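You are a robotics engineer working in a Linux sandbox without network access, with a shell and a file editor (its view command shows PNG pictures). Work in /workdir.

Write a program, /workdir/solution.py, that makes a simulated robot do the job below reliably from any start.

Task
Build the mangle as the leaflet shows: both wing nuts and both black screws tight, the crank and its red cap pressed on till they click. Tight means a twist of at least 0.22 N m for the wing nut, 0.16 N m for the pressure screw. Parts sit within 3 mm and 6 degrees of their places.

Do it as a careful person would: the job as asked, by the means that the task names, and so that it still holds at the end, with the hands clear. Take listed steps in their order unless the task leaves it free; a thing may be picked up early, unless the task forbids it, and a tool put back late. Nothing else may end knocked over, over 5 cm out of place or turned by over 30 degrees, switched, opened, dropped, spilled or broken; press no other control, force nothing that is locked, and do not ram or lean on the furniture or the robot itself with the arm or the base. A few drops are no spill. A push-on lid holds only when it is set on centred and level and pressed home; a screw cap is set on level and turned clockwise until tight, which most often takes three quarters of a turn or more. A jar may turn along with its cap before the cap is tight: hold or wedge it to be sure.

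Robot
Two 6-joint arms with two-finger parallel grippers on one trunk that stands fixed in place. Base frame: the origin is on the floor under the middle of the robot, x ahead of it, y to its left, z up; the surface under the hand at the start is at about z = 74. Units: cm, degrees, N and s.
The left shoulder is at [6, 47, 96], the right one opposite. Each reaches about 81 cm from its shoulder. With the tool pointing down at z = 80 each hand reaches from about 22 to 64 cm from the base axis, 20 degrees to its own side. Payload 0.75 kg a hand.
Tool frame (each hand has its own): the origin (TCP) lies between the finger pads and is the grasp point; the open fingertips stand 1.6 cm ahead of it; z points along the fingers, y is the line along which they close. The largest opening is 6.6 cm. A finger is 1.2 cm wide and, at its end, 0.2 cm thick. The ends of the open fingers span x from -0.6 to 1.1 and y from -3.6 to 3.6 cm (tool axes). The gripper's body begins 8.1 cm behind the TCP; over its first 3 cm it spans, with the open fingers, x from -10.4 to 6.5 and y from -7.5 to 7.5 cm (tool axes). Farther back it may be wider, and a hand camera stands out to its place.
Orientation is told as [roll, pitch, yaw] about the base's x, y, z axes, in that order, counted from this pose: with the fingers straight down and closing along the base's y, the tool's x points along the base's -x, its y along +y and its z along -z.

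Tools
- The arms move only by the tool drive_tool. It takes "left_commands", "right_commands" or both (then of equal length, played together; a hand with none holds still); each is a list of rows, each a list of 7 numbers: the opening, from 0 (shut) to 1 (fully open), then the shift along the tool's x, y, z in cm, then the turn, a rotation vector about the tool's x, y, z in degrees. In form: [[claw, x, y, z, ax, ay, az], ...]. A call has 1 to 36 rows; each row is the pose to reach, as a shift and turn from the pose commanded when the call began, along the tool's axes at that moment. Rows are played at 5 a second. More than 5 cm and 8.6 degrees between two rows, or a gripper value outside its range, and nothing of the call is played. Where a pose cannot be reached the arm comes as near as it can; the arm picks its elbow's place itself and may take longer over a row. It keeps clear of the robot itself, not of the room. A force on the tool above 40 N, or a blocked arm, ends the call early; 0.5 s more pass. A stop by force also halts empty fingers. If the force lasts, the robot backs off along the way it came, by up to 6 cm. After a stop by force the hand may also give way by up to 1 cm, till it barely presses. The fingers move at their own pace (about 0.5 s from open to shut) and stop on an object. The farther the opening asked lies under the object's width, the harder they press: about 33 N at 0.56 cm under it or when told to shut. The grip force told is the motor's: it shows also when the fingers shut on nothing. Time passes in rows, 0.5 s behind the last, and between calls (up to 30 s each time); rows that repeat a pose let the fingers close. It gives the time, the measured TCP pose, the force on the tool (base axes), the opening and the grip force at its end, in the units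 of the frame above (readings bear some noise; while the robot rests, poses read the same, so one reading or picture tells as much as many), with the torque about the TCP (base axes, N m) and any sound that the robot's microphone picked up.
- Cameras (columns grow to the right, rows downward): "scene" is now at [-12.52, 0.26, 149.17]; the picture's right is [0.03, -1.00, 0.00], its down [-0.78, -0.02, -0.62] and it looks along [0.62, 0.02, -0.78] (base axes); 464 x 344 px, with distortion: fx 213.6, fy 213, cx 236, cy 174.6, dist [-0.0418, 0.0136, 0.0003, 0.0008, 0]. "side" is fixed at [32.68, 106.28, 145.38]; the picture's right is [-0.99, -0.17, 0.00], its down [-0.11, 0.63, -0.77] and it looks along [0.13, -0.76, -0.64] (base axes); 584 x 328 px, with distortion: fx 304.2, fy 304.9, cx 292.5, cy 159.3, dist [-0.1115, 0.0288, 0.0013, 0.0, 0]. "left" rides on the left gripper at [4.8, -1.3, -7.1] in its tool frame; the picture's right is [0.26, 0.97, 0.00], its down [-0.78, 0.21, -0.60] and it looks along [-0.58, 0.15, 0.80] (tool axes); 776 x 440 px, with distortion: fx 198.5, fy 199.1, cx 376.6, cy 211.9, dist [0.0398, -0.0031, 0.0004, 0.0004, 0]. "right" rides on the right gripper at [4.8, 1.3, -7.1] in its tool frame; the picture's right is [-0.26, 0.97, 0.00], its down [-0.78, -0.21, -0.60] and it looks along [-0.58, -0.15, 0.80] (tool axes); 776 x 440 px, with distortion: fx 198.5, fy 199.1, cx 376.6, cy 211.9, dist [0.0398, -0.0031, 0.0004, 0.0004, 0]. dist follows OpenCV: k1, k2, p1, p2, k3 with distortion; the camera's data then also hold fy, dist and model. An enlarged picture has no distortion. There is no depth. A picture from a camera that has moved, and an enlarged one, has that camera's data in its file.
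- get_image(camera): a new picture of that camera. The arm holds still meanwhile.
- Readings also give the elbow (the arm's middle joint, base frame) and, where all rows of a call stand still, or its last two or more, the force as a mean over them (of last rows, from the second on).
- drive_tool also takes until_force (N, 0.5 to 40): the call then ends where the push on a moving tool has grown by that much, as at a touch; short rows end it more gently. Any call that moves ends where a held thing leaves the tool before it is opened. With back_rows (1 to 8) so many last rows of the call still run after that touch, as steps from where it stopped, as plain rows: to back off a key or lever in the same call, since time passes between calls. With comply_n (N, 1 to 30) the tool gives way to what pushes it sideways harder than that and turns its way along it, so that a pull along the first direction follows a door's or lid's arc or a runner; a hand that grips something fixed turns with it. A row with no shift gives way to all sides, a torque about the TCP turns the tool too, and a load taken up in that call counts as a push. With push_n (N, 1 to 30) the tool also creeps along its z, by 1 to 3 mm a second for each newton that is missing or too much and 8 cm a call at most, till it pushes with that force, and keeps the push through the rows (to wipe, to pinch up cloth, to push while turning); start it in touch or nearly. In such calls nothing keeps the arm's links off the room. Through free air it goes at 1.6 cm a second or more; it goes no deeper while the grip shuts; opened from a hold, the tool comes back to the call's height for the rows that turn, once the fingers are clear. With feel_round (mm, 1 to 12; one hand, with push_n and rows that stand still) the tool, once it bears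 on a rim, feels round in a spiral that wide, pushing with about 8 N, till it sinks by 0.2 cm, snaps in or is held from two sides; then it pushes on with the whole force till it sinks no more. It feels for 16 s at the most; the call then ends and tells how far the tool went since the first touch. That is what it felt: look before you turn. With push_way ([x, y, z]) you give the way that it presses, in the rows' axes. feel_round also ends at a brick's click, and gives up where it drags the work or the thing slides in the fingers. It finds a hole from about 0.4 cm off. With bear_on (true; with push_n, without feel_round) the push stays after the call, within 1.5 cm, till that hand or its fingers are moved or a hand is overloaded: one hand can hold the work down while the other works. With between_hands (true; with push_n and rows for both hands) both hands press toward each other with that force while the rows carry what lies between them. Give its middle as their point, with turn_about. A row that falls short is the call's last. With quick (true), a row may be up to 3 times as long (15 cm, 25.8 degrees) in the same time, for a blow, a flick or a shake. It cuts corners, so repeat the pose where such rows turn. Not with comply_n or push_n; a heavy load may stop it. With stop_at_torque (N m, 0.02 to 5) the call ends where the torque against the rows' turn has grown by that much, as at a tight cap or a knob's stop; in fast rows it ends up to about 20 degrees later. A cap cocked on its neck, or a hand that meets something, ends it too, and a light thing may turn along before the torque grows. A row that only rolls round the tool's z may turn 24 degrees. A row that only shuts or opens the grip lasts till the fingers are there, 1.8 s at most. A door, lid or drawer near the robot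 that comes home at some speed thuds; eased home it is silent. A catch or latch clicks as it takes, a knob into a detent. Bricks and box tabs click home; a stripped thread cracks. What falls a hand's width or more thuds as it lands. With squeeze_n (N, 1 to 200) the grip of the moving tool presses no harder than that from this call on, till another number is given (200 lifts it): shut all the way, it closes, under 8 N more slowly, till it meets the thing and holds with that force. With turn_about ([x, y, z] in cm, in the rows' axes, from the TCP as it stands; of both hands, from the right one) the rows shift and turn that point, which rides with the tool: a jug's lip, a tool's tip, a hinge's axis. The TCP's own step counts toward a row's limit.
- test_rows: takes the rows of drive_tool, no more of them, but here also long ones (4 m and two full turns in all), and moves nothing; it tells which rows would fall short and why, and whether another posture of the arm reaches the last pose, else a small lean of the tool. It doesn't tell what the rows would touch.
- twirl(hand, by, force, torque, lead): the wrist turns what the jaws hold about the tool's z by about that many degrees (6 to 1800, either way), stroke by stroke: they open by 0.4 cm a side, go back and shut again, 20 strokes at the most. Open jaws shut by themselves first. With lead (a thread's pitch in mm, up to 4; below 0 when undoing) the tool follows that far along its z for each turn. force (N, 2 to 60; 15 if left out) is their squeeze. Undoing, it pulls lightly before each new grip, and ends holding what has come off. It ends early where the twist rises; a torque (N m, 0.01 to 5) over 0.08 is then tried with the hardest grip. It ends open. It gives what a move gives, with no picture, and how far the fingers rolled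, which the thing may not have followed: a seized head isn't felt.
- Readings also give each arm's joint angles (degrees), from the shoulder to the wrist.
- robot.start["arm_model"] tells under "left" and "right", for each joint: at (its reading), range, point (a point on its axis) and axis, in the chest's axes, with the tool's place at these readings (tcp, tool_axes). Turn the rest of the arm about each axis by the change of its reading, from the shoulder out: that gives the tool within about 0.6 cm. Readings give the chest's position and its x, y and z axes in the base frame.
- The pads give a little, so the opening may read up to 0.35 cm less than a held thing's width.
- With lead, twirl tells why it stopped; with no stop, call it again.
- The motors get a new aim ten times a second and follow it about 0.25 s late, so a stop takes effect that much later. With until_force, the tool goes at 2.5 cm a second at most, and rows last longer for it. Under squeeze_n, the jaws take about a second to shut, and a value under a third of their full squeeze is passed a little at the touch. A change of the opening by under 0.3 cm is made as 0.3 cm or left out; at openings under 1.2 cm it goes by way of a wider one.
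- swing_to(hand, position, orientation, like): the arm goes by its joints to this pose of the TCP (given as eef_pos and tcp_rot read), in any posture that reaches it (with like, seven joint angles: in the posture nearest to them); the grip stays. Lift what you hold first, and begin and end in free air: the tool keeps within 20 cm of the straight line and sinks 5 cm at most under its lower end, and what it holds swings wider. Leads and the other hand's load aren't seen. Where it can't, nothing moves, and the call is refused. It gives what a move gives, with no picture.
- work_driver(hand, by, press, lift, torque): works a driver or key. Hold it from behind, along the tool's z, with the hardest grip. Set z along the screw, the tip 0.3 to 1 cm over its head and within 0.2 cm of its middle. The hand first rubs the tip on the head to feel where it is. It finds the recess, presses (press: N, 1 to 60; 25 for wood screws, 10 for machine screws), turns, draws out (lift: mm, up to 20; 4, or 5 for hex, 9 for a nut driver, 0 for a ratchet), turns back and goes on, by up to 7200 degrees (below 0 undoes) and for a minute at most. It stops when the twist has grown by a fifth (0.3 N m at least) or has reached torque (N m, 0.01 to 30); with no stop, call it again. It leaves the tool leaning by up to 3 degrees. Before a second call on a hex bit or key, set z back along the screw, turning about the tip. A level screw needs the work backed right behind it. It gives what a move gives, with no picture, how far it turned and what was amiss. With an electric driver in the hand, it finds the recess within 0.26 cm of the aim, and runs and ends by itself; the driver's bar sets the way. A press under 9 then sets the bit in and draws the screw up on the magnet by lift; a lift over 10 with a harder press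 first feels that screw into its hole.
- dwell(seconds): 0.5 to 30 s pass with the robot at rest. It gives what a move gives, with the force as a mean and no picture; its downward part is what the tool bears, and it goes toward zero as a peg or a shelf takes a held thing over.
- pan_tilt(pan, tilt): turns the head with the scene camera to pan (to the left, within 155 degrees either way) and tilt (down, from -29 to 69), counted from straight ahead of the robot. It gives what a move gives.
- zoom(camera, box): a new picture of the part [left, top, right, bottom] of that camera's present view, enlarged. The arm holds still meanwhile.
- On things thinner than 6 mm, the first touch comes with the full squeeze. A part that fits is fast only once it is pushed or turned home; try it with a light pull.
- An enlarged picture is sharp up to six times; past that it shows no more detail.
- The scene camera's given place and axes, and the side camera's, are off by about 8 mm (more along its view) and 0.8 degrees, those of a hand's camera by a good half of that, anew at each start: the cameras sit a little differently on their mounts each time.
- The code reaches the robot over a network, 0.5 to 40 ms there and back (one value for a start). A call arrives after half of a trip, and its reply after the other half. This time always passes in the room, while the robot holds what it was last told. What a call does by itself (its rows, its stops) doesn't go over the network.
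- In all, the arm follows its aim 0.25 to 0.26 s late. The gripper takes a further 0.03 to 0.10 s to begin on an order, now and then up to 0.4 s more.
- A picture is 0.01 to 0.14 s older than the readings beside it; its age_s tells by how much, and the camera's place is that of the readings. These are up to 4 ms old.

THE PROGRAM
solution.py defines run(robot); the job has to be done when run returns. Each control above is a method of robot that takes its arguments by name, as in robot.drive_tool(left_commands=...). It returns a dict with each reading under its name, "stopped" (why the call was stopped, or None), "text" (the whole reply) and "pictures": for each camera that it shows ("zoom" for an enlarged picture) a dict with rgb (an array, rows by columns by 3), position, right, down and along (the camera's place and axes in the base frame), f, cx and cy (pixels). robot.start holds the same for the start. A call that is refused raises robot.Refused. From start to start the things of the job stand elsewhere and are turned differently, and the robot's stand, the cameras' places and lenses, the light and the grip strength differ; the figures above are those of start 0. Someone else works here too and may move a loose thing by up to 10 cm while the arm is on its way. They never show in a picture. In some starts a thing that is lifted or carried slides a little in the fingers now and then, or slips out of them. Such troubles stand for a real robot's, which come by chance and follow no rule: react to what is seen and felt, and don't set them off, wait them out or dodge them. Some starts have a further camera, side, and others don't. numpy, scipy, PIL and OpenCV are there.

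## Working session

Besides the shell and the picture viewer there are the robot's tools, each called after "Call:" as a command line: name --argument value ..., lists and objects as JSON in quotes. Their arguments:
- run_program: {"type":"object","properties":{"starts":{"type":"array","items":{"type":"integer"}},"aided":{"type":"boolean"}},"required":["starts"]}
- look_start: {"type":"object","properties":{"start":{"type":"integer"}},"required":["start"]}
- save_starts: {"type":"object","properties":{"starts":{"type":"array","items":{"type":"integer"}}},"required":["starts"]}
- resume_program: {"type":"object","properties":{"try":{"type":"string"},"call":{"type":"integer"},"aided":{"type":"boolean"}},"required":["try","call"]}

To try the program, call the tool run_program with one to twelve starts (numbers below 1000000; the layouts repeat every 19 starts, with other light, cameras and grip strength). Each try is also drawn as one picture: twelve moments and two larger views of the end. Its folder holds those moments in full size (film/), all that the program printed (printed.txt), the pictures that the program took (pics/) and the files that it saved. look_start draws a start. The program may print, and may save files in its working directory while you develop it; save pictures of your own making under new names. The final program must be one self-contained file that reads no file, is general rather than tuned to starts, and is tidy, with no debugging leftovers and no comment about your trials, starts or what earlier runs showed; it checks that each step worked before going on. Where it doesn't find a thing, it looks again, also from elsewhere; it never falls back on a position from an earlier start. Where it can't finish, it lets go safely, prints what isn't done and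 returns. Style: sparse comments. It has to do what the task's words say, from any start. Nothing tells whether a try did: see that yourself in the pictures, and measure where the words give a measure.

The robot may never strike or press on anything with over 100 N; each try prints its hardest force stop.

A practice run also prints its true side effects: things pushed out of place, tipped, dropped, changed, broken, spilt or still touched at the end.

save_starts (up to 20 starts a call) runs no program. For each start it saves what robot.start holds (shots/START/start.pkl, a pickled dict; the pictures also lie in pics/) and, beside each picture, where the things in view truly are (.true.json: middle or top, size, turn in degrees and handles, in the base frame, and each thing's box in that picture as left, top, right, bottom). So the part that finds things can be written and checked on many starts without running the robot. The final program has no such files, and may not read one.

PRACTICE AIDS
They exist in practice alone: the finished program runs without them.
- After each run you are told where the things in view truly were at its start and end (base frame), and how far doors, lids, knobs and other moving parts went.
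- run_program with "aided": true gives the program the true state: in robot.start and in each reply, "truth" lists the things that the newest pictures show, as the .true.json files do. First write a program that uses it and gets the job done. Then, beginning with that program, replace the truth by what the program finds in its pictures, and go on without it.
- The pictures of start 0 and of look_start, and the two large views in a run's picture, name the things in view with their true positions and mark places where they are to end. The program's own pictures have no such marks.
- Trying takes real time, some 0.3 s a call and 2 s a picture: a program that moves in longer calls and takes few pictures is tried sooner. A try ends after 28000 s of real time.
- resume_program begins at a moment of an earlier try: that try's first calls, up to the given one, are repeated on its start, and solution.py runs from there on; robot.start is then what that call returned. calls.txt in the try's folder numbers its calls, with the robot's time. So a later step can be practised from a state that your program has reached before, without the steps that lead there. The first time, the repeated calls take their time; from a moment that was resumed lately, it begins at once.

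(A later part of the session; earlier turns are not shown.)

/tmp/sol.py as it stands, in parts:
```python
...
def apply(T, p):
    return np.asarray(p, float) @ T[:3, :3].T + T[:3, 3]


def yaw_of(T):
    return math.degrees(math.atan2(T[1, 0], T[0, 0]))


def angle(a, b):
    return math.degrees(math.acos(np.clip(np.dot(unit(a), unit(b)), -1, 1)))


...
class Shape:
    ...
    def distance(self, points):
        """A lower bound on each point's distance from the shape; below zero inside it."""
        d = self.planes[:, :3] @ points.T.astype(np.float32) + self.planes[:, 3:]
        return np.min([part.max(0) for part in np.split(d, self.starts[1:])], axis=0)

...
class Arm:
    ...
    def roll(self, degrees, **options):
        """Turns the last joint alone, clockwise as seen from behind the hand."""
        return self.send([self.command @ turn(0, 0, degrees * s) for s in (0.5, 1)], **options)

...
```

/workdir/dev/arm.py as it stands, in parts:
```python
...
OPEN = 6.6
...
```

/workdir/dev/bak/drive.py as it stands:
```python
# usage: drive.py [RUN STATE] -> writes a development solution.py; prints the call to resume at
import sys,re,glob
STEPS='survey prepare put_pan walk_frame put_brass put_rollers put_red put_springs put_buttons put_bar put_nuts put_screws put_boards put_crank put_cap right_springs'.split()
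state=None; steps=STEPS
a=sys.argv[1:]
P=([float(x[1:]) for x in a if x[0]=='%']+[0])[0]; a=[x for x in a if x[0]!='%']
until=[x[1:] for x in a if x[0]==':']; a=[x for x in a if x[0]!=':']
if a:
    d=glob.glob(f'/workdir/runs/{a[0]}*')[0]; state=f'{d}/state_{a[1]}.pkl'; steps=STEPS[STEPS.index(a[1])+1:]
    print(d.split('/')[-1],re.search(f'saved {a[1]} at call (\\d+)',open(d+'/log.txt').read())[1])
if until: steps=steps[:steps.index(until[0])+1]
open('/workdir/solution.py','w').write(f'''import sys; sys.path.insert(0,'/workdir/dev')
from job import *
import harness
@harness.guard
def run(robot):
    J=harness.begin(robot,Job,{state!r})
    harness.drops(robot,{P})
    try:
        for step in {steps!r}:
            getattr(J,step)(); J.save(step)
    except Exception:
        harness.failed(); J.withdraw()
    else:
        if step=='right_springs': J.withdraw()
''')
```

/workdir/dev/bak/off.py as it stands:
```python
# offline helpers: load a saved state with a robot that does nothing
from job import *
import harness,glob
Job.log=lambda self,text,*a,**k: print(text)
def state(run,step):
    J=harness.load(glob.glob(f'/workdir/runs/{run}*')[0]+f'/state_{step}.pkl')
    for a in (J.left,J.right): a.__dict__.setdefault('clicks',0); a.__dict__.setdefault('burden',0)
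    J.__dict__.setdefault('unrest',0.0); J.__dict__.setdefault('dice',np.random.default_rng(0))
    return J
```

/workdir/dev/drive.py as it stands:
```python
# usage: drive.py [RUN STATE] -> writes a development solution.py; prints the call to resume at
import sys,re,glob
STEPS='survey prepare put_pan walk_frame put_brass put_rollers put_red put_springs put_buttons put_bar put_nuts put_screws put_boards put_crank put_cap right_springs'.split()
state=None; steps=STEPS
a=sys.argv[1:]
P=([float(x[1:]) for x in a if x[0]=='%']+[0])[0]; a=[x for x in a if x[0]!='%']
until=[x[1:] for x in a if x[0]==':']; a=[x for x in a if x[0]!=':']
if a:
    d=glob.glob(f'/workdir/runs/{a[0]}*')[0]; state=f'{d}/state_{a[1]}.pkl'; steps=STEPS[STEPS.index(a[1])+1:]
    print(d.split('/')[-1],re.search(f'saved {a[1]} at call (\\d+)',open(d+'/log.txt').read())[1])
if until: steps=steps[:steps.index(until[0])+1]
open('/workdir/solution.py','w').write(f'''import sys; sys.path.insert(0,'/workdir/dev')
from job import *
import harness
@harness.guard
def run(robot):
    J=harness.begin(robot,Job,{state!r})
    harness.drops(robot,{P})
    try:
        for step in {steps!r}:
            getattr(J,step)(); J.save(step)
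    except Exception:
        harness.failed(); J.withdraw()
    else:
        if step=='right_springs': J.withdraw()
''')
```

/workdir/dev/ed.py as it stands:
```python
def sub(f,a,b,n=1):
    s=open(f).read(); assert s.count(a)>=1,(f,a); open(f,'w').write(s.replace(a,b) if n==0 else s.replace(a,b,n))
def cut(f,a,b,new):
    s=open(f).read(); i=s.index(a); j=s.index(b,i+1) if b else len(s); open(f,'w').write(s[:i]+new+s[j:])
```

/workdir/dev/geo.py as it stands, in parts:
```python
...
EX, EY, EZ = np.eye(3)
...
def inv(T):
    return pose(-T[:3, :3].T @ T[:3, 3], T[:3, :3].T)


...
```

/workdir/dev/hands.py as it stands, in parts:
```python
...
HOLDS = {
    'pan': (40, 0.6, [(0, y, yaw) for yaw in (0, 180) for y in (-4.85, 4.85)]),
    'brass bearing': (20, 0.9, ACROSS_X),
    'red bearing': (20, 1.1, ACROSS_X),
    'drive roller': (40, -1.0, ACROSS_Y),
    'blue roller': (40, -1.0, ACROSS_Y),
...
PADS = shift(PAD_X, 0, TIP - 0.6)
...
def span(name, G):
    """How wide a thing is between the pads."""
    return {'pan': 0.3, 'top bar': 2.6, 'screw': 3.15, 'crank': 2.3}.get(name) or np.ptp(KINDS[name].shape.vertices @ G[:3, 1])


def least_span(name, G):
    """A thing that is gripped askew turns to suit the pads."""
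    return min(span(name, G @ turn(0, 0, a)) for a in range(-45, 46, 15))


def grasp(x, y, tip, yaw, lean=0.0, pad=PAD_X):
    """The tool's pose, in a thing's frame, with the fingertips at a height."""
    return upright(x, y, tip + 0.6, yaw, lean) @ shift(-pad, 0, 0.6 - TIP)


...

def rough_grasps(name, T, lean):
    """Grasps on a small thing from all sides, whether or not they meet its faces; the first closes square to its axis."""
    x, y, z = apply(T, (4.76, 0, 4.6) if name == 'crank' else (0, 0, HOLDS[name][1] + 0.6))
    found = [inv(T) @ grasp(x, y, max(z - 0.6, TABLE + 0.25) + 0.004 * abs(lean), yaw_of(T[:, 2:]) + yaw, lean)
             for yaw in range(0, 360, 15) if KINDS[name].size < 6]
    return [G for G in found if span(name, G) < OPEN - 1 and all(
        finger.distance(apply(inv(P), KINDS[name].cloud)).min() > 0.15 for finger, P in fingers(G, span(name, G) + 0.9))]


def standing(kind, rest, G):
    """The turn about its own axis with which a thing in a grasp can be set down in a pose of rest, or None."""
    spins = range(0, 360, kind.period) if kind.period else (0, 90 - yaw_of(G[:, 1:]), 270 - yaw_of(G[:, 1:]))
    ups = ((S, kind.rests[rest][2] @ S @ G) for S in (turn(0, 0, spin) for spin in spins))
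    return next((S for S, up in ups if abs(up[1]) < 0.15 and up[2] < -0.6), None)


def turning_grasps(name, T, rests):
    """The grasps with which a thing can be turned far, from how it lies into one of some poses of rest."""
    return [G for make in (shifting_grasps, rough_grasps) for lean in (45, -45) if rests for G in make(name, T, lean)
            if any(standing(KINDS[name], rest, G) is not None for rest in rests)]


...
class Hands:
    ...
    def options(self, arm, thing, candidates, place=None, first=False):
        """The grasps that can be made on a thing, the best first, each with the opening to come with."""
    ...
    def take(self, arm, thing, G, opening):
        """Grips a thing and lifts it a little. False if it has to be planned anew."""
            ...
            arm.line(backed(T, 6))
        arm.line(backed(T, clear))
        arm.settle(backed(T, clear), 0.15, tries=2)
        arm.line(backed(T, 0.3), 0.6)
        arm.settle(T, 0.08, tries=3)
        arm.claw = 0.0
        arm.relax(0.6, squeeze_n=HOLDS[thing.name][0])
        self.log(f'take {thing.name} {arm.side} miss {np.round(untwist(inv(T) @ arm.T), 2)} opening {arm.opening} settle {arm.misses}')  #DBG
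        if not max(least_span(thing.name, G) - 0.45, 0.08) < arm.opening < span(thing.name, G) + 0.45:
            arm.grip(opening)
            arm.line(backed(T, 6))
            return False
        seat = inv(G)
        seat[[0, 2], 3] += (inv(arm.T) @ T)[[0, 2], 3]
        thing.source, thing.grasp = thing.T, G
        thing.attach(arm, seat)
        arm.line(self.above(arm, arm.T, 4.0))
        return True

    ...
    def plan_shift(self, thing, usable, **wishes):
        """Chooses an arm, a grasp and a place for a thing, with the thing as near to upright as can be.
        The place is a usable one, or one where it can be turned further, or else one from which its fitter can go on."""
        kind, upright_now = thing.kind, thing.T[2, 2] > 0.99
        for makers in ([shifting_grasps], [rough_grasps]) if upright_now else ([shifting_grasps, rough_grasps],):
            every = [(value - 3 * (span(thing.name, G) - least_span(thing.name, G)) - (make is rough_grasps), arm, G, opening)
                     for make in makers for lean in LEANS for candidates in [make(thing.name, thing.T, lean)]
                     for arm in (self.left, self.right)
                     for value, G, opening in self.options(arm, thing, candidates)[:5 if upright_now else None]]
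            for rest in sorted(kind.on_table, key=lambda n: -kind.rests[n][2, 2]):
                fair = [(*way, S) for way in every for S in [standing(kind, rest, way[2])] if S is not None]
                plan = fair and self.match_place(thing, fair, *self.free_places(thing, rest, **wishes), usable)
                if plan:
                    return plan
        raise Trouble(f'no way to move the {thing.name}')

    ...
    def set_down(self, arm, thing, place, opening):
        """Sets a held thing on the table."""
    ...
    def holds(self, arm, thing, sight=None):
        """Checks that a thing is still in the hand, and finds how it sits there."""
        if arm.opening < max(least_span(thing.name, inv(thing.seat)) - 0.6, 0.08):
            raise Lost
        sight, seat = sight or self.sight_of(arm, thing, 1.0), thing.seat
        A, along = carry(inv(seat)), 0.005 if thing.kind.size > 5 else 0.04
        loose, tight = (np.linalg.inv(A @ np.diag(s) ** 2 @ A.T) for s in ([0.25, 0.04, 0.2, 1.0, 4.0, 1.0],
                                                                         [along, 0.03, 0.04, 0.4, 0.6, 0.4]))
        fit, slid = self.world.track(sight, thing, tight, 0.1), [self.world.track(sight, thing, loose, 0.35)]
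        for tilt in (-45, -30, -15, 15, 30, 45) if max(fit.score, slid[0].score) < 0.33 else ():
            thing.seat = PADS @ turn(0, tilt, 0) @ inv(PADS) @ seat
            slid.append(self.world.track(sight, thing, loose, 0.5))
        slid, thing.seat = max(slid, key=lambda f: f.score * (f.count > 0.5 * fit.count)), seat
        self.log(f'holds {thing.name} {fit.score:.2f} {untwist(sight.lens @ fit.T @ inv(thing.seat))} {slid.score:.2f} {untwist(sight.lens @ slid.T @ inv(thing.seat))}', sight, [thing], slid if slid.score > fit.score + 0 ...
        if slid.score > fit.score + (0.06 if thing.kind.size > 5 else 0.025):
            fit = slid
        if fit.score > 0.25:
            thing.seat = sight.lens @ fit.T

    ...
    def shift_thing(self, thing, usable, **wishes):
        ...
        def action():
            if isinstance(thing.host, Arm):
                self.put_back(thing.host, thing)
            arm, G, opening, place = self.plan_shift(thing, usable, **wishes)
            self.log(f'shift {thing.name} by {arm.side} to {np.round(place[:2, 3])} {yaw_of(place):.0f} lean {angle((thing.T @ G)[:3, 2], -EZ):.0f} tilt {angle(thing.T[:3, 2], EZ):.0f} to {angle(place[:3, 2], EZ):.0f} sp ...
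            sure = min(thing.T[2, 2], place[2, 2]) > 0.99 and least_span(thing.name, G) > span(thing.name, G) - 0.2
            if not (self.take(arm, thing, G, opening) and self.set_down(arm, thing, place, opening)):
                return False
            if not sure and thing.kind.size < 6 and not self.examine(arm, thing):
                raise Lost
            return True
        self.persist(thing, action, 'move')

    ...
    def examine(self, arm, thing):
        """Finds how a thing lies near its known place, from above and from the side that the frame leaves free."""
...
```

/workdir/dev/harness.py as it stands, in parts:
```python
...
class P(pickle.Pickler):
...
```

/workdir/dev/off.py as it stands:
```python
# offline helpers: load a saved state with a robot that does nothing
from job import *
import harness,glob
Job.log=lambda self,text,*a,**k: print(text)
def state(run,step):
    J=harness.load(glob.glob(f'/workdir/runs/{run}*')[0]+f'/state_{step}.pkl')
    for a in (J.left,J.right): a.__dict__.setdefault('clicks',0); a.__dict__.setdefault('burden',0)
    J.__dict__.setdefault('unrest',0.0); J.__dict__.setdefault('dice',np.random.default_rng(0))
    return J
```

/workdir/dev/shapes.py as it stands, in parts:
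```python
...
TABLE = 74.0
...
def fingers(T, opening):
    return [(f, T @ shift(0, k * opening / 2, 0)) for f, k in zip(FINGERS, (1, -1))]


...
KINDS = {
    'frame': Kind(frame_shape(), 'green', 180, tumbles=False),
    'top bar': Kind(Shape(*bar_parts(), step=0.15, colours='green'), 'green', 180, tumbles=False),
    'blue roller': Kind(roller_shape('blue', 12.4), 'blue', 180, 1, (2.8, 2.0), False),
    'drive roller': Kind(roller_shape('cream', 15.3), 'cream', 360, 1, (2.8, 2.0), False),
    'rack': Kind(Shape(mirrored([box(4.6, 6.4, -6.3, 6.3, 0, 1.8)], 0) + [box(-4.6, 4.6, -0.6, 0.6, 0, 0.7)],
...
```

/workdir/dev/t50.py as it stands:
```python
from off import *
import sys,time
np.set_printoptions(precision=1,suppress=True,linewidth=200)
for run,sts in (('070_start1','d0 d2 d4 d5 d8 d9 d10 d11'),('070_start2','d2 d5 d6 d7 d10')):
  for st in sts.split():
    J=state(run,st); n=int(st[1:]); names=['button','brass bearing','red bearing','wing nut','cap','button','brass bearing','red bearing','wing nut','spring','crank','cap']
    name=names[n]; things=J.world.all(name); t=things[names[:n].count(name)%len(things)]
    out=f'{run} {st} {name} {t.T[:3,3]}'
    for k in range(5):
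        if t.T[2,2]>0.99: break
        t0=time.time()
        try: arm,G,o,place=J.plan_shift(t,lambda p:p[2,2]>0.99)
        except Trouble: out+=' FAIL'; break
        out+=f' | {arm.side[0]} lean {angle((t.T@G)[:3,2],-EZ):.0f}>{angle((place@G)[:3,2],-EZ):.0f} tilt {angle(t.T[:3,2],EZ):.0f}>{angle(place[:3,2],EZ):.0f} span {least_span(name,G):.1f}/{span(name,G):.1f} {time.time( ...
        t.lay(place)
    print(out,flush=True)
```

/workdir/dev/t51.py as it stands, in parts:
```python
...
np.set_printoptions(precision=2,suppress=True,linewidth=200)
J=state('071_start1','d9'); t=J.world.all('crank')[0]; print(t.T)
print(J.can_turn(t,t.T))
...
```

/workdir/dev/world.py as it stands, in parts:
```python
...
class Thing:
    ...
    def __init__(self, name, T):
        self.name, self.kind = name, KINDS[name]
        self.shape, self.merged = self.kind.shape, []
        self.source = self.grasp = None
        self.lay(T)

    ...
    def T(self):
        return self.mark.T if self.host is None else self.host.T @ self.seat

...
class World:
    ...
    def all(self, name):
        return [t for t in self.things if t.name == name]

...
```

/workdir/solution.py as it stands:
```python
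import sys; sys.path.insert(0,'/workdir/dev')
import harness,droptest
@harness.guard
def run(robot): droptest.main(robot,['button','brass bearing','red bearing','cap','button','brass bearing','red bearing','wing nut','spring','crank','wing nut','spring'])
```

View /workdir/pics/a.png

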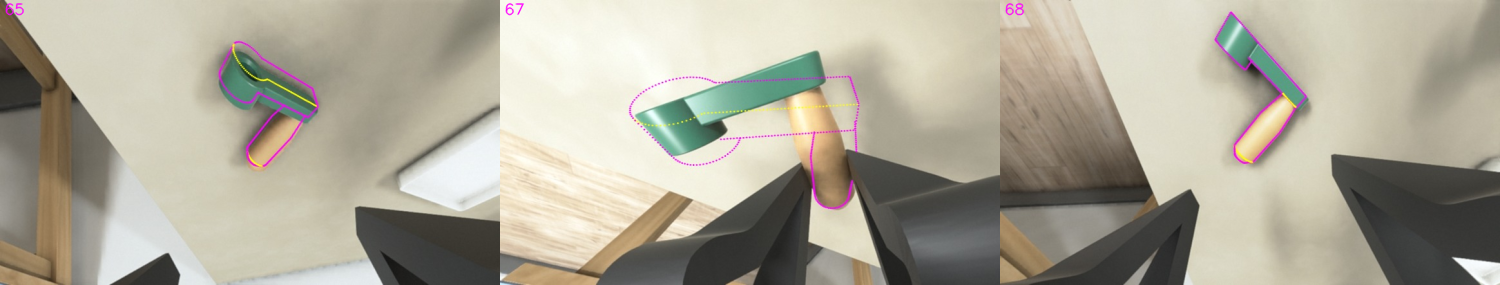

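```bash
cd /workdir/dev; cp *.py bak/; cat ed.py; cat > e1.py <<'E'
from ed import *
f='hands.py'
cut(f,'def least_span','def grasp(x','''def widths(name, T, P, turns):
    """How wide a thing at T is between the pads of a tool at P, with the tool turned about the vertical."""
    if KINDS[name].size > 6:
        return np.full(len(turns), span(name, inv(T) @ P))
    solids = (apply(T, solid)[:, :2] - (P @ PADS)[:2, 3] for solid in KINDS[name].shape.solids)
    rims = (p[ConvexHull(p).vertices] @ (1, 1j) for p in solids)
    points = np.concatenate([np.linspace(p, np.roll(p, 1), 25).ravel() for p in rims])
    across = np.outer(np.exp(-1j * np.radians(yaw_of(P[:, 1:]) + np.array(turns))), points)
    return np.array([np.ptp(np.r_[0, p.real[np.abs(p.imag) < 0.65]]) for p in across])


def steady(name, T, G):
    """Whether a thing meets the pads squarely; else it turns as they close."""
    found = widths(name, T, T @ G, (0, -8, 8))
    return found[0] < found.min() + 0.03


''')
cut(f,'def rough_grasps','def standing','''def rough_grasps(name, T, lean):
    """The grasps on a small thing from all sides at which it is narrowest."""
    if KINDS[name].size > 6:
        return []
    x, y, z = apply(T, (4.76, 0, 4.6) if name == 'crank' else (0, 0, HOLDS[name][1] + 0.6))
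    yaws = yaw_of(T[:, 2:]) + np.arange(0, 360, 5)
    found = widths(name, T, grasp(x, y, z, 0), yaws)
    yaws = yaws[::3] if np.ptp(found) < 0.1 else yaws[found == ndimage.minimum_filter1d(found, 7, mode='wrap')]
    found = [inv(T) @ grasp(x, y, max(z - 0.6, TABLE + 0.25) + 0.004 * abs(lean), yaw, lean) for yaw in yaws]
    return [G for G in found if span(name, G) < OPEN - 1 and all(
        finger.distance(apply(inv(P), KINDS[name].cloud)).min() > 0.15 for finger, P in fingers(G, span(name, G) + 0.9))]


''')
sub(f,'''            if any(standing(KINDS[name], rest, G) is not None for rest in rests)]''','''            if any(standing(KINDS[name], rest, G) is not None for rest in rests) and steady(name, T, G)]''')
sub(f,'''        if not max(least_span(thing.name, G) - 0.45, 0.08) < arm.opening < span(thing.name, G) + 0.45:''','''        if not max(widths(thing.name, thing.T, T, range(-30, 31, 10)).min() - 0.45, 0.08) < arm.opening < span(thing.name, G) + 0.45:''')
sub(f,'''        thing.source, thing.grasp = thing.T, G
''','''        thing.source, thing.grasp, thing.width = thing.T, G, arm.opening
''')
sub(f,'''max(least_span(thing.name, inv(thing.seat)) - 0.6, 0.08)''','''max(thing.width - 0.55, 0.08)''')
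sub(f,'''            every = [(value - 3 * (span(thing.name, G) - least_span(thing.name, G)) - (make is rough_grasps), arm, G, opening)
                     for make in makers for lean in LEANS for candidates in [make(thing.name, thing.T, lean)]
                     for arm in (self.left, self.right)
                     for value, G, opening in self.options(arm, thing, candidates)[:5 if upright_now else None]]
''','''            every = [(value - 2 * (not square) - (make is rough_grasps), arm, G, opening)
                     for make in makers for lean in LEANS for candidates in [make(thing.name, thing.T, lean)]
                     for arm in (self.left, self.right)
                     for value, G, opening in self.options(arm, thing, candidates)[:5 if upright_now else None]
                     for square in [steady(thing.name, thing.T, G)] if square or upright_now]
''')
sub(f,'''span {least_span(thing.name, G):.1f} {span(thing.name, G):.1f}')''','''span {widths(thing.name, thing.T, thing.T @ G, [0])[0]:.1f} {span(thing.name, G):.1f}')''')
sub(f,'''> 0.99 and least_span(thing.name, G) > span(thing.name, G) - 0.2
            if not (self.take(arm, thing, G, opening) and self.set_down(arm, thing, place, opening)):
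                return False
            if not sure and thing.kind.size < 6 and not self.examine(arm, thing):
                raise Lost
            return True
''','''> 0.99 and steady(thing.name, thing.T, G)
            done = self.take(arm, thing, G, opening) and self.set_down(arm, thing, place, opening)
            if not sure and thing.mark and thing.kind.size < 6 and not self.examine(arm, thing):
                raise Lost
            return done
''')
sub('world.py','self.source = self.grasp = None','self.source = self.grasp = self.width = None')
E
python e1.py; grep -n 'least_span\|\.attach(arm\|\.attach(self.left' *.py | grep -v '^t[0-9]\|^e1'; sed -i 's/span {least_span(name,G):.1f}/span {widths(name,t.T,t.T@G,[0])[0]:.1f}/' t50.py; cat droptest.py; sed -n 1,110p harness.py
```

```text
def sub(f,a,b,n=1):
    s=open(f).read(); assert s.count(a)>=1,(f,a); open(f,'w').write(s.replace(a,b) if n==0 else s.replace(a,b,n))
def cut(f,a,b,new):
    s=open(f).read(); i=s.index(a); j=s.index(b,i+1) if b else len(s); open(f,'w').write(s[:i]+new+s[j:])
hands.py:353:        thing.attach(arm, seat)
job_old.py:298:            screw.attach(arm, inv(G))
# experiment: drop small parts, recover and right them
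from job import *
import harness
NAMES={'button':'spring button','cap':'cap','spring':'spring','crank':'crank','wing nut':'wing nut','brass bearing':'bearing','red bearing':'bearing','screw':'screw'}
def true(J,thing,tag):
    items=[]
    for a in (J.left,J.right):
        if a.reply.get('time',0)>=max(b.reply.get('time',0) for b in (J.left,J.right)): items=a.reply.get('truth',[])
    items=J.robot.zoom(camera=J.busy.side,box=[250,100,500,340]).get('truth',[]) or items
    mid=apply(thing.T,thing.shape.middle)
    x=min(items,key=lambda x:np.linalg.norm(np.array(x['centre'])-mid),default=None)
    J.log(f'TRUE {tag} {thing.name} est {mid} tilt {angle(thing.T[:3,2],EZ):.0f} | '+(f"{x['name']} {x['centre']} tilt {x['tilt']}" if x else 'none'))
def drop(J,thing,rng):
    state={}
    def action():
        every=[(v+rng.normal(),arm,G,o) for arm in (J.left,J.right) for lean in LEANS for v,G,o in J.options(arm,thing,shifting_grasps(thing.name,thing.T,lean) or rough_grasps(thing.name,thing.T,lean))[:3]]
        _,arm,G,o=max(every,key=lambda e:e[0]); state['arm']=arm
        return J.take(arm,thing,G,o)
    J.persist(thing,action,'take'); arm=state['arm']
    for _ in range(30):
        T=raised(arm.T,rng.uniform(0,6))@turn(rng.uniform(-25,25),rng.uniform(-70,70),0)
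        if arm.solve(T,slack=1) is not None and arm.room(T,J.world.cloud(arm=arm),6).min()>1.5: break
    else: T=arm.T
    with suppress(Bump,Barred,Lost): arm.travel(T)
    arm.grip(arm.opening+1.5); J.robot.dwell(seconds=1.5)
    J.log(f'DROP {thing.name} from {arm.T[:3,3]}')
def main(robot,names,seed=0):
    J=harness.begin(robot,Job); J.survey(); J.save('survey')
    rng=np.random.default_rng(seed+int(abs(robot.start['left_eef_pos'][0])*1000))
    for n,name in enumerate(names):
        things=J.world.all(name); thing=things[names[:n].count(name)%len(things)]
        try:
            drop(J,thing,rng); J.regain(thing); true(J,thing,'found'); J.save(f'd{n}')
            for _ in range(5):
                if thing.T[2,2]>0.99: break
                J.shift_thing(thing,lambda place:place[2,2]>0.99)
                true(J,thing,'shifted')
        except Exception:
            harness.failed()
            for a in (J.left,J.right):
                with suppress(Exception): a.grip(OPEN)
            for t in J.world.things:
                if isinstance(t.host,Arm): t.lay(flat(*t.T[:2,3],74,0))
# development harness: counts calls, saves states for resume_program, saves debug pictures
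import pickle,sys,json,os,traceback
from pfit import draw
from geo import *
np.set_printoptions(precision=2,suppress=True,linewidth=200)
class Proxy:
    def __init__(s,r,n=0): s._r=r; s.n=n; s.start=r.start; s.Refused=r.Refused; s.t=r.start['time']
    def __getattr__(s,k):
        if k.startswith('_'): raise AttributeError(k)
        f=getattr(s._r,k)
        def call(**kw):
            fell=False
            key=f'{DOOM[0]}_commands'
            if key in kw:
                rows=kw[key]
                if rows[-1][0]>0: DOOM[0]=None
                elif len(rows)>DOOM[1]:
                    rows=[list(x) for x in rows[:DOOM[1]+3]]
                    for x in rows[DOOM[1]:]: x[0]=min(DOOM[2],1.0)
                    kw[key]=rows; fell=True; DOOM[0]=None
                else: DOOM[1]-=len(rows)+2
                DOOM[1]=max(DOOM[1],0)
            s.n+=1; r=f(**kw); s.t=r.get('time',s.t)
            if fell: r=dict(r); r['stopped']='INJECTED: the held thing left the tool'
            if r.get('stopped') and 'torque' not in r['stopped'] or 'heard' in r: LOG.write(f"  [{s.n}] {k} stopped={r.get('stopped')} heard={r.get('heard')}\n"); LOG.flush()
            with open('texts.txt','a') as o: o.write(f"#{s.n} {k} { {a:b for a,b in kw.items() if 'commands' not in a} } keys={[a for a in r if not a.startswith(('left_','right_'))]}\n{r.get('text')}\n")
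            return r
        return call
    def __getstate__(s): return {'n':s.n}
    def __setstate__(s,d): s.__dict__.update(d)
LOG=None; K=[0]; DOOM=[None,0,0]
def drops(robot,p,names=None):
    import world
    rng=np.random.default_rng(int(abs(robot.start['left_eef_pos'][0])*1000)+int(time.time())); old=world.Thing.attach; seen=set()
    def attach(t,host,seat):
        old(t,host,seat)
        if hasattr(host,'side') and id(t) not in seen and (names is None or t.name in names) and rng.random()<p:
            seen.add(id(t)); DOOM[:]=[host.side,int(rng.integers(1,20)),(host.opening+1.5)/6.6]
    world.Thing.attach=attach
def log(self,text,sight=None,things=(),fit=None):
    tag=''
    if sight is not None:
        K[0]+=1; tag=f' <{K[0]}>'; back=inv(sight.camera); items=[]
        for t in things:
            X=fit.T if fit is not None and t is things[0] else back@t.T
            items.append((t.shape,X,self.world.screens(sight,[t,*t.merged])))
        cv2.imwrite(f'dbg/{K[0]}.jpg',draw(sight.view,items,False)[:,:,::-1],[1,92])
        cv2.imwrite(f'dbg/{K[0]}r.png',sight.view.rgb[:,:,::-1])
        v=sight.view
        P(open(f'dbg/{K[0]}.pkl','wb')).dump(dict(text=text,view={k:getattr(v,k,None) for k in ('f','c','dist','told','tint','level')},camera=sight.camera,lens=sight.lens,items=items,names=[t.name for t in things],priors=[back@t.T for t in things]))
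    LOG.write(f'[{self.robot.n} {self.robot.t:.0f}s] {text}{tag}\n'); LOG.flush()
class P(pickle.Pickler):
    def persistent_id(s,o):
        if type(o).__name__ not in ('Kind','Shape'): return None
        from shapes import KINDS
        for k,v in KINDS.items():
            if o is v: return ('kind',k)
            if o is v.shape: return ('shape',k)
        import shapes
        for i,v in enumerate(shapes.FINGERS+[shapes.TOPPED_FRAME]):
            if o is v: return ('other',i)
class U(pickle.Unpickler):
    def persistent_load(s,p):
        from shapes import KINDS
        import shapes
        if p[0]=='other': return (shapes.FINGERS+[shapes.TOPPED_FRAME])[p[1]]
        return KINDS[p[1]] if p[0]=='kind' else KINDS[p[1]].shape
def save(job,name):
    for a in (job.left,job.right):
        a.reply={k:v for k,v in a.reply.items() if k!='pictures'}
        for k in ('smooth','chroma','light','rgb'): a.lens.__dict__.pop(k,None)
    P(open(f'state_{name}.pkl','wb')).dump(job); log(job,f'=== saved {name} at call {job.robot.n}')
def load(f): return U(open(f,'rb')).load()
def begin(robot,cls,state=None):
    global LOG
    LOG=open('log.txt','w'); os.makedirs('dbg',exist_ok=True); cls.log=log; cls.save=save
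    if state:
        job=load(state)
        for t in job.world.things:
            t.__dict__.setdefault('merged',[]); t.__dict__.setdefault('grasp',None); t.__dict__.setdefault('source',None)
            if t.name=='screw' and t.host is not None and getattr(t.host,'name','')=='block': t.seat[2,3]=0.6
        job.__dict__.setdefault('unrest',0.0); job.__dict__.setdefault('dice',np.random.default_rng(0))
        job.robot.__init__(robot,job.robot.n)
        for a in (job.left,job.right): a.__dict__.setdefault('clicks',0); a.__dict__.setdefault('burden',0); a.__dict__.setdefault('trail',a.command); a.read(robot.start)
        return job
    return cls(Proxy(robot))

def failed():
    tb=traceback.format_exc(); LOG.write(tb); LOG.flush(); print(tb[-120:])
def guard(f):
    def run(robot):
        t0=time.time()
        try: f(robot)
        except Exception:
            tb=traceback.format_exc(); LOG.write(tb); LOG.flush(); print(tb[-120:])
        print('real',round(time.time()-t0))
    return run

def report(items):
    F=[x for x in items if 'frame' in x['name']]
    if not F: return ''
    F=F[0]; R=rot((0,0,F['yaw'])); out=[]
    for x in items:
        p=R.T@(np.array(x['centre'])-F['centre'])
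        if np.abs(p[:2]).max()<16 and x is not F: out.append(f"{x['name'][:14]} {p[0]:.2f} {p[1]:.2f} {x['centre'][2]-74:.2f} t{x['tilt']}")
    return f"frame {F['centre']} {F['yaw']} | "+' | '.join(out)
```

```bash
cd /workdir/dev; sed -i "s/t.__dict__.setdefault('source',None)/t.__dict__.setdefault('source',None); t.__dict__.setdefault('width',0)/" harness.py; time python t50.py; cat > t52.py <<'E'
from off import *
import sys,time
np.set_printoptions(precision=1,suppress=True,linewidth=200)
names='button,brass bearing,red bearing,cap,button,brass bearing,red bearing,wing nut,spring,crank,wing nut,spring'.split(',')
for run,sts in (('071_start1','d9'),('071_start2','d2 d7 d9 d10')):
  for st in sts.split():
    J=state(run,st); n=int(st[1:])
    name=names[n]; things=J.world.all(name); t=things[names[:n].count(name)%len(things)]
    out=f'{run} {st} {name} {t.T[:3,3]}'
    for k in range(5):
        if t.T[2,2]>0.99: break
        t0=time.time()
        try: arm,G,o,place=J.plan_shift(t,lambda p:p[2,2]>0.99)
        except Trouble: out+=' FAIL'; break
        out+=f' | {arm.side[0]} lean {angle((t.T@G)[:3,2],-EZ):.0f}>{angle((place@G)[:3,2],-EZ):.0f} tilt {angle(t.T[:3,2],EZ):.0f}>{angle(place[:3,2],EZ):.0f} span {widths(name,t.T,t.T@G,[0])[0]:.1f}/{span(name,G):.1f} {time.time()-t0:.0f}s'
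        t.lay(place)
    print(out,flush=True)
E
python t52.py
```

```text
070_start1 d0 button [ 34.  -15.   75.5] | r lean 45>45 tilt 180>90 span 2.2/2.2 2s | l lean 45>45 tilt 90>0 span 2.2/2.2 0s
070_start1 d2 red bearing [37.9 -7.1 75.2] | l lean 24>24 tilt 90>90 span 3.8/3.8 1s | l lean 45>45 tilt 90>0 span 3.8/3.8 1s
070_start1 d4 cap [50.4 -1.7 75.5] | r lean 24>24 tilt 180>180 span 2.1/2.1 1s | r lean 45>45 tilt 180>90 span 2.1/2.1 2s | l lean 45>45 tilt 90>0 span 2.1/2.1 0s
070_start1 d5 button [41.  -4.1 75.5] | r lean 0>0 tilt 180>180 span 2.2/2.2 2s | l lean 45>45 tilt 180>90 span 2.2/2.2 2s | l lean 48>45 tilt 90>0 span 2.2/2.2 0s
070_start1 d8 wing nut [46.6  0.1 74.8] | r lean 12>12 tilt 90>90 span 1.3/2.0 0s | r lean 45>45 tilt 90>0 span 3.2/3.3 0s
070_start1 d9 spring [53.4 -9.9 75. ] | r lean 0>0 tilt 90>90 span 1.9/1.9 0s | r lean 45>45 tilt 90>0 span 1.9/1.9 0s
070_start1 d10 crank [ 74.7 -33.9  75.2] | r lean 45>45 tilt 90>0 span 2.1/2.3 0s
070_start1 d11 cap [42.1 -2.1 75.5] | r lean 45>45 tilt 180>90 span 2.1/2.1 2s | l lean 45>45 tilt 90>0 span 2.1/2.1 0s
070_start2 d2 red bearing [37.9 -2.2 75.8] | l lean 45>45 tilt 72>90 span 2.5/4.0 1s | l lean 45>45 tilt 90>0 span 3.8/3.8 1s
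070_start2 d5 button [ 31.5 -17.9  75.5] | l lean 45>45 tilt 180>90 span 2.2/2.2 2s | l lean 45>45 tilt 90>0 span 2.2/2.2 0s
070_start2 d6 brass bearing [30.6  1.  75.2] | l lean 45>45 tilt 90>0 span 3.8/3.8 0s
070_start2 d7 red bearing [41.9  9.8 75.9] | l lean 45>45 tilt 90>90 span 2.3/3.4 0s | l lean 45>45 tilt 90>0 span 3.8/3.8 1s
070_start2 d10 crank [ 35.8 -18.5  75.2] | r lean 24>24 tilt 90>90 span 2.1/2.3 0s | r lean 45>45 tilt 90>0 span 2.1/2.3 0s
071_start1 d9 crank [ 50.  -38.   75.2] | r lean 0>0 tilt 90>90 span 2.1/2.3 1s | r lean 45>45 tilt 90>0 span 2.1/2.3 0s
071_start2 d2 red bearing [50.4 -8.4 76.9] | r lean 12>12 tilt 141>141 span 2.3/4.3 0s | l lean 12>39 tilt 141>90 span 2.4/2.4 1s | l lean 45>45 tilt 90>0 span 2.4/2.4 0s
071_start2 d7 wing nut [51.   5.1 74.8] FAIL
071_start2 d9 crank [ 39.5 -20.4  75.2] FAIL
071_start2 d10 wing nut [52.7 -0.8 74.8] | r lean 35>35 tilt 90>90 span 1.3/2.0 0s | l lean 45>45 tilt 90>0 span 3.2/3.3 0s
real	0m20.433s
user	0m23.535s
sys	0m0.488s
```

```bash
cd /workdir/dev; cat > e1.py <<'E'
from ed import *
f='hands.py'
sub(f,'''    """The grasps on a small thing from all sides at which it is narrowest."""''','''    """Grasps on a small thing from all sides, and from those at which it is narrowest."""''')
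sub(f,'''    yaws = yaws[::3] if np.ptp(found) < 0.1 else yaws[found == ndimage.minimum_filter1d(found, 7, mode='wrap')]
''','''    narrowest = (found == ndimage.minimum_filter1d(found, 7, mode='wrap')) & (np.ptp(found) > 0.1)
    yaws = yaws[narrowest | (np.arange(len(yaws)) % 3 == 0)]
''')
sub(f,'''        for makers in ([shifting_grasps], [rough_grasps]) if upright_now else ([shifting_grasps, rough_grasps],):
''','''        for any_way in (False, True):
            makers = [shifting_grasps, rough_grasps] if any_way or not upright_now else [shifting_grasps]
''')
sub(f,'''if square or upright_now]''','''if square or upright_now or any_way]''')
E
python e1.py; python t52.py; cat > t53.py <<'E'
from off import *
np.set_printoptions(precision=2,suppress=True,linewidth=200)
J=state('071_start2','d9'); t=J.world.all('crank')[0]; print(t.T)
for lean in LEANS:
    c=rough_grasps('crank',t.T,lean); print(lean,len(c),[(round(yaw_of(t.T@G)),round(widths('crank',t.T,t.T@G,[0])[0],2),bool(steady('crank',t.T,G)),len(J.options(J.right,t,[G]))) for G in c])
print([(x.name,x.T[:2,3]) for x in J.world.things if gap(x.T,t.T)[0]<12])
E
python t53.py
```

```text
071_start1 d9 crank [ 50.  -38.   75.2] | r lean 0>0 tilt 90>90 span 2.1/2.3 1s | r lean 45>45 tilt 90>0 span 2.1/2.3 0s
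071_start2 d2 red bearing [50.4 -8.4 76.9] | r lean 12>12 tilt 141>141 span 2.3/4.3 1s | l lean 12>39 tilt 141>90 span 2.4/2.4 2s | l lean 45>45 tilt 90>0 span 2.4/2.4 2s
071_start2 d7 wing nut [51.   5.1 74.8] | l lean 45>26 tilt 90>90 span 2.0/2.5 1s | l lean 45>45 tilt 90>0 span 3.3/3.4 1s
071_start2 d9 crank [ 39.5 -20.4  75.2] | r lean 0>0 tilt 90>90 span 8.7/2.3 1s | r lean 45>45 tilt 90>0 span 2.1/2.3 0s
071_start2 d10 wing nut [52.7 -0.8 74.8] | r lean 35>35 tilt 90>90 span 1.3/2.0 0s | l lean 45>45 tilt 90>0 span 3.2/3.3 1s
[[  0.09  -0.     1.    39.51]
 [ -1.     0.04   0.09 -20.44]
 [ -0.04  -1.    -0.    75.2 ]
 [  0.     0.     0.     1.  ]]
0 7 [(-175, np.float64(2.07), True, 0), (-160, np.float64(2.45), False, 0), (-145, np.float64(8.75), False, 2), (-10, np.float64(2.45), False, 0), (5, np.float64(2.07), True, 0), (20, np.float64(2.45), False, 0), (170, np.float64(2.45), False, 0)]
12 7 [(-175, np.float64(2.07), True, 0), (-160, np.float64(2.45), False, 2), (-145, np.float64(8.75), False, 2), (-10, np.float64(2.45), False, 0), (5, np.float64(2.07), True, 0), (20, np.float64(2.45), False, 0), (170, np.float64(2.45), False, 0)]
24 7 [(-175, np.float64(2.07), True, 0), (-160, np.float64(2.45), False, 2), (-145, np.float64(8.75), False, 0), (-10, np.float64(2.45), False, 0), (5, np.float64(2.07), True, 0), (20, np.float64(2.45), False, 0), (170, np.float64(2.45), False, 0)]
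35 8 [(-175, np.float64(2.07), True, 0), (-160, np.float64(2.45), False, 0), (-145, np.float64(8.75), False, 0), (-25, np.float64(3.08), False, 0), (-10, np.float64(2.45), False, 0), (5, np.float64(2.07), True, 0), (20, np.float64(2.45), False, 0), (170, np.float64(2.45), False, 0)]
45 8 [(-175, np.float64(2.07), True, 0), (-160, np.float64(2.45), False, 0), (-145, np.float64(8.75), False, 0), (-25, np.float64(3.08), False, 0), (-10, np.float64(2.45), False, 0), (5, np.float64(2.07), True, 0), (20, np.float64(2.45), False, 0), (170, np.float64(2.45), False, 0)]
-12 7 [(-175, np.float64(2.07), True, 0), (-160, np.float64(2.45), False, 0), (-10, np.float64(2.45), False, 0), (5, np.float64(2.07), True, 0), (20, np.float64(2.45), False, 2), (35, np.float64(8.75), False, 2), (170, np.float64(2.45), False, 0)]
-24 7 [(-175, np.float64(2.07), True, 0), (-160, np.float64(2.45), False, 0), (-10, np.float64(2.45), False, 0), (5, np.float64(2.07), True, 0), (20, np.float64(2.45), False, 2), (35, np.float64(8.75), False, 0), (170, np.float64(2.45), False, 0)]
-35 6 [(-175, np.float64(2.07), True, 0), (-160, np.float64(2.45), False, 0), (-10, np.float64(2.45), False, 0), (5, np.float64(2.07), True, 0), (20, np.float64(2.45), False, 0), (170, np.float64(2.45), False, 0)]
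-45 5 [(-175, np.float64(2.07), True, 0), (-160, np.float64(2.45), False, 0), (5, np.float64(2.07), True, 0), (155, np.float64(3.08), False, 0), (170, np.float64(2.45), False, 0)]
[('block', array([ 46.35, -17.56])), ('screw', array([ 45.96, -14.54])), ('screw', array([ 46.74, -20.59])), ('crank', array([ 39.51, -20.44])), ('spring', array([ 32.19, -16.59]))]
```

```bash
cd /workdir/dev; cat > e1.py <<'E'
from ed import *
f='hands.py'
sub(f,'''    yaws = yaws[narrowest | (np.arange(len(yaws)) % 3 == 0)]''','''    yaws = yaws[(narrowest | (np.arange(len(yaws)) % 3 == 0)) & (found < OPEN - 1)]''')
sub(f,'''for make in makers for lean in LEANS for candidates''','''for make in makers for lean in LEANS + (56,) * any_way for candidates''')
E
python e1.py; python t52.py | tail -3; python drive.py; cat ../solution.py
```

```text
071_start2 d7 wing nut [51.   5.1 74.8] | l lean 45>26 tilt 90>90 span 2.0/2.5 1s | l lean 45>45 tilt 90>0 span 3.3/3.4 1s
071_start2 d9 crank [ 39.5 -20.4  75.2] | r lean 12>12 tilt 90>90 span 2.5/2.3 0s | r lean 45>45 tilt 90>0 span 2.1/2.3 0s
071_start2 d10 wing nut [52.7 -0.8 74.8] | r lean 35>35 tilt 90>90 span 1.3/2.0 0s | l lean 45>45 tilt 90>0 span 3.2/3.3 1s
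import sys; sys.path.insert(0,'/workdir/dev')
from job import *
import harness
@harness.guard
def run(robot):
    J=harness.begin(robot,Job,None)
    harness.drops(robot,0)
    try:
        for step in ['survey', 'prepare', 'put_pan', 'walk_frame', 'put_brass', 'put_rollers', 'put_red', 'put_springs', 'put_buttons', 'put_bar', 'put_nuts', 'put_screws', 'put_boards', 'put_crank', 'put_cap', 'right_springs']:
            getattr(J,step)(); J.save(step)
    except Exception:
        harness.failed(); J.withdraw()
    else:
        if step=='right_springs': J.withdraw()
```

Call:
run_program --starts '[20,21,23,24]' --aided true

```text
start 20: the program ran to its end; ended at 1528 s after 1058 calls; force stops 0; side effects: none; picture: runs/072_start20/film.png
truly, at the start (base frame, cm): mangle frame middle [51.3, 21.1, 83.8], turned -93.0 degrees; drip pan middle [65.6, -12.3, 75.0], turned -124.0 degrees; drive roller middle [45.9, 40.3, 76.8], turned -84.0 degrees; pressure roller middle [43.6, 47.7, 76.8], turned -84.0 degrees; top bar middle [34.0, 16.7, 75.3], turned -85.0 degrees; brass bearing middle [33.5, 1.3, 75.1], turned -85.0 degrees; sliding bearing middle [40.9, -0.4, 75.7], turned -86.0 degrees; coil spring middle [51.8, -9.8, 75.4], turned -121.0 degrees; spring button middle [35.8, -12.4, 74.7], turned -83.0 degrees; feed board middle [50.3, 57.5, 74.5], turned 0.0 degrees; brass bearing middle [29.9, -7.1, 75.1], turned -91.0 degrees; sliding bearing middle [40.0, -4.5, 75.7], turned -90.0 degrees; coil spring middle [36.3, -18.1, 75.4], turned -85.0 degrees; spring button middle [34.9, -5.6, 74.7], turned -84.0 degrees; feed board middle [45.7, 69.2, 74.5], turned -20.0 degrees; wing nut middle [47.4, 1.4, 75.0], turned -27.0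 degrees
truly, at the end (base frame, cm): mangle frame middle [40.8, 21.0, 83.8], turned -95.0 degrees; drive roller middle [40.7, 19.7, 80.4], turned 176.0 degrees; pressure roller middle [41.0, 21.1, 84.3], turned 175.0 degrees; top bar middle [40.9, 21.0, 91.9], turned -95.0 degrees; brass bearing middle [41.6, 31.5, 79.7], turned -94.0 degrees; sliding bearing middle [41.7, 31.5, 85.6], turned -95.0 degrees; coil spring middle [40.0, 10.6, 87.5], turned -41.0 degrees; spring button middle [40.0, 10.6, 89.0], turned -27.0 degrees; feed board middle [35.2, 21.4, 81.7], turned -95.0 degrees; brass bearing middle [40.0, 10.6, 79.7], turned -95.0 degrees; sliding bearing middle [40.0, 10.5, 85.6], turned -95.0 degrees; coil spring middle [41.5, 31.5, 87.5], turned -6.0 degrees; spring button middle [41.5, 31.4, 89.0], turned -28.0 degrees; feed board middle [46.5, 20.4, 81.7], turned 85.0 degrees; wing nut middle [38.5, 31.7, 92.8], turned 56.0 degrees; pressure screw middle [41.7, 31.4, 93.0], turned -2.0 degrees
real 2187

start 21: the program ran to its end; ended at 1489 s after 1039 calls; force stops 0; side effects: none; picture: runs/072_start21/film.png
truly, at the start (base frame, cm): mangle frame middle [54.2, 19.7, 83.8], turned -95.0 degrees; drip pan middle [58.3, -17.4, 75.0], turned -108.0 degrees; drive roller middle [51.4, 39.5, 76.8], turned -87.0 degrees; pressure roller middle [49.5, 47.0, 76.8], turned -87.0 degrees; top bar middle [34.8, 21.9, 75.3], turned -94.0 degrees; brass bearing middle [33.0, 2.3, 75.1], turned -70.0 degrees; sliding bearing middle [40.5, 4.4, 75.7], turned -73.0 degrees; coil spring middle [46.2, -8.6, 75.4], turned -117.0 degrees; spring button middle [35.5, -10.3, 74.7], turned -107.0 degrees; feed board middle [50.1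, 56.7, 74.5], turned 3.0 degrees; brass bearing middle [33.7, -4.3, 75.1], turned -116.0 degrees; sliding bearing middle [40.4, -3.9, 75.7], turned -87.0 degrees; coil spring middle [29.9, -16.8, 75.4], turned -74.0 degrees; spring button middle [30.9, -11.5, 74.7], turned -112.0 degrees; feed board middle [54.0, 67.3, 74.5], turned -12.0 degrees; wing nut middle [48.6, 2.3, 75.0], turned -22.0 degrees
truly, at the end (base frame, cm): mangle frame middle [41.8, 19.8, 83.8], turned -97.0 degrees; drip pan middle [41.7, 19.9, 76.6], turned -97.0 degrees; drive roller middle [41.6, 18.4, 80.4], turned 173.0 degrees; pressure roller middle [42.0, 19.9, 84.3], turned 173.0 degrees; top bar middle [41.8, 19.9, 91.9], turned -97.0 degrees; brass bearing middle [43.0, 30.2, 79.7], turned 83.0 degrees; sliding bearing middle [43.1, 30.2, 85.6], turned 83.0 degrees; coil spring middle [40.4, 9.3, 87.5], turned -62.0 degrees; spring button middle [40.2, 9.4, 89.0], turned -60.0 degrees; feed board middle [47.4, 19.1, 81.7], turned 83.0 degrees; brass bearing middle [40.5, 9.3, 79.7], turned -97.0 degrees; sliding bearing middle [40.6, 9.4, 85.6], turned -97.0 degrees; coil spring middle [42.9, 30.2, 87.5], turned -25.0 degrees; spring button middle [42.7, 30.1, 89.0], turned -61.0 degrees; feed board middle [36.2, 20.4, 81.7], turned 83.0 degrees; wing nut middle [43.7, 9.0, 92.8], turned 19.0 degrees
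, line 415, in plan_shift
    raise Trouble(f'no way to move the {thing.name}')
world.Trouble: no way to move the board

real 1911

start 23: the program ran to its end; ended at 1697 s after 1183 calls; force stops 0; side effects: none; picture: runs/072_start23/film.png
truly, at the start (base frame, cm): mangle frame middle [54.4, 21.8, 83.8], turned -94.0 degrees; drip pan middle [64.5, -14.8, 75.0], turned -90.0 degrees; drive roller middle [53.2, 40.0, 76.8], turned -95.0 degrees; pressure roller middle [52.3, 47.7, 76.8], turned -95.0 degrees; top bar middle [36.6, 20.3, 75.3], turned -84.0 degrees; brass bearing middle [32.1, 2.5, 75.1], turned -102.0 degrees; sliding bearing middle [37.9, 3.7, 75.7], turned -82.0 degrees; coil spring middle [44.6, -7.9, 75.4], turned -87.0 degrees; spring button middle [34.3, -8.2, 74.7], turned -63.0 degrees; feed board middle [47.1, 56.3, 74.5], turned -3.0 degrees; brass bearing middle [32.7, -2.7, 75.1], turned -77.0 degrees; sliding bearing middle [39.5, -1.2, 75.7], turned -90.0 degrees; coil spring middle [40.1, -13.5, 75.4], turned -98.0 degrees; spring button middle [35.7, -12.8, 74.7], turned -68.0 degrees; feed board middle [47.9, 67.3, 74.5], turned 11.0 degrees; pressure screw middle [47.7, -14.6, 77.6], turned -85.0 degrees
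truly, at the end (base frame, cm): mangle frame middle [38.4, 22.4, 83.8], turned -94.0 degrees; drip pan middle [38.3, 22.5, 76.6], turned -94.0 degrees; drive roller middle [38.2, 21.1, 80.4], turned 176.0 degrees; pressure roller middle [38.5, 22.7, 84.3], turned 176.0 degrees; top bar middle [38.5, 22.4, 91.9], turned -94.0 degrees; brass bearing middle [39.1, 32.9, 79.7], turned -94.0 degrees; sliding bearing middle [39.2, 32.9, 85.6], turned 86.0 degrees; coil spring middle [39.3, 32.9, 87.5], turned -23.0 degrees; spring button middle [39.3, 32.9, 89.0], turned -4.0 degrees; feed board middle [44.1, 22.0, 81.7], turned 86.0 degrees; brass bearing middle [37.6, 12.0, 79.7], turned -94.0 degrees; sliding bearing middle [37.7, 12.0, 85.6], turned -94.0 degrees; coil spring middle [37.7, 12.0, 87.5], turned -9.0 degrees; spring button middle [37.8, 12.0, 89.0], turned -16.0 degrees; feed board middle [32.8, 22.7, 81.7], turned -94.0 degrees; wing nut middle [36.1, 33.0, 92.8], turned 52.0 degrees
real 2364

start 24: the program ran to its end; ended at 1391 s after 977 calls; force stops 0; side effects: none; picture: runs/072_start24/film.png
truly, at the start (base frame, cm): mangle frame middle [57.1, 7.9, 83.8], turned -93.0 degrees; drip pan middle [60.8, -27.1, 75.0], turned -94.0 degrees; drive roller middle [51.7, 30.2, 76.8], turned -95.0 degrees; pressure roller middle [50.9, 37.9, 76.8], turned -95.0 degrees; top bar middle [33.2, 10.6, 75.3], turned -91.0 degrees; brass bearing middle [31.3, -7.6, 75.1], turned -102.0 degrees; sliding bearing middle [37.2, -8.2, 75.7], turned -83.0 degrees; coil spring middle [34.5, -21.0, 75.4], turned -115.0 degrees; spring button middle [30.3, -19.0, 74.7], turned -101.0 degrees; feed board middle [50.4, 47.1, 74.5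], turned -2.0 degrees; brass bearing middle [43.3, -2.5, 75.1], turned -108.0 degrees; sliding bearing middle [32.5, -14.6, 75.7], turned -97.0 degrees; coil spring middle [37.9, -14.0, 75.4], turned -109.0 degrees; spring button middle [32.8, -30.1, 74.7], turned -71.0 degrees; feed board middle [52.2, 57.1, 74.5], turned 1.0 degrees; wing nut middle [37.2, -4.0, 75.0], turned 14.0 degrees
truly, at the end (base frame, cm): mangle frame middle [37.2, 14.9, 83.8], turned -101.0 degrees; drip pan middle [37.1, 14.9, 76.6], turned -101.0 degrees; drive roller middle [36.8, 13.4, 80.4], turned 169.0 degrees; pressure roller middle [37.4, 14.8, 84.3], turned 169.0 degrees; top bar middle [37.2, 15.0, 91.9], turned -101.0 degrees; brass bearing middle [35.2, 4.5, 79.7], turned 79.0 degrees; sliding bearing middle [39.1, 25.2, 85.6], turned 79.0 degrees; coil spring middle [35.1, 4.5, 87.5], turned 75.0 degrees; spring button middle [38.8, 25.1, 89.0], turned 46.0 degrees; feed board middle [50.4, 47.1, 74.5], turned -2.0 degrees; brass bearing middle [39.1, 25.2, 79.7], turned -101.0 degrees; sliding bearing middle [35.3, 4.6, 85.6], turned 79.0 degrees; coil spring middle [39.0, 25.1, 87.5], turned 80.0 degrees; spring button middle [34.9, 4.5, 89.0], turned 137.0 degrees; feed board middle [52.2, 57.1, 74.5], turned 1.0 degrees; wing nut middle [36.1, 25.8, 92.8], turned -140.0 degrees
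 "/workdir/dev/hands.py", line 607, in regain
    raise Trouble(f'lost the {thing.name}')
world.Trouble: lost the screw

real 1716
```

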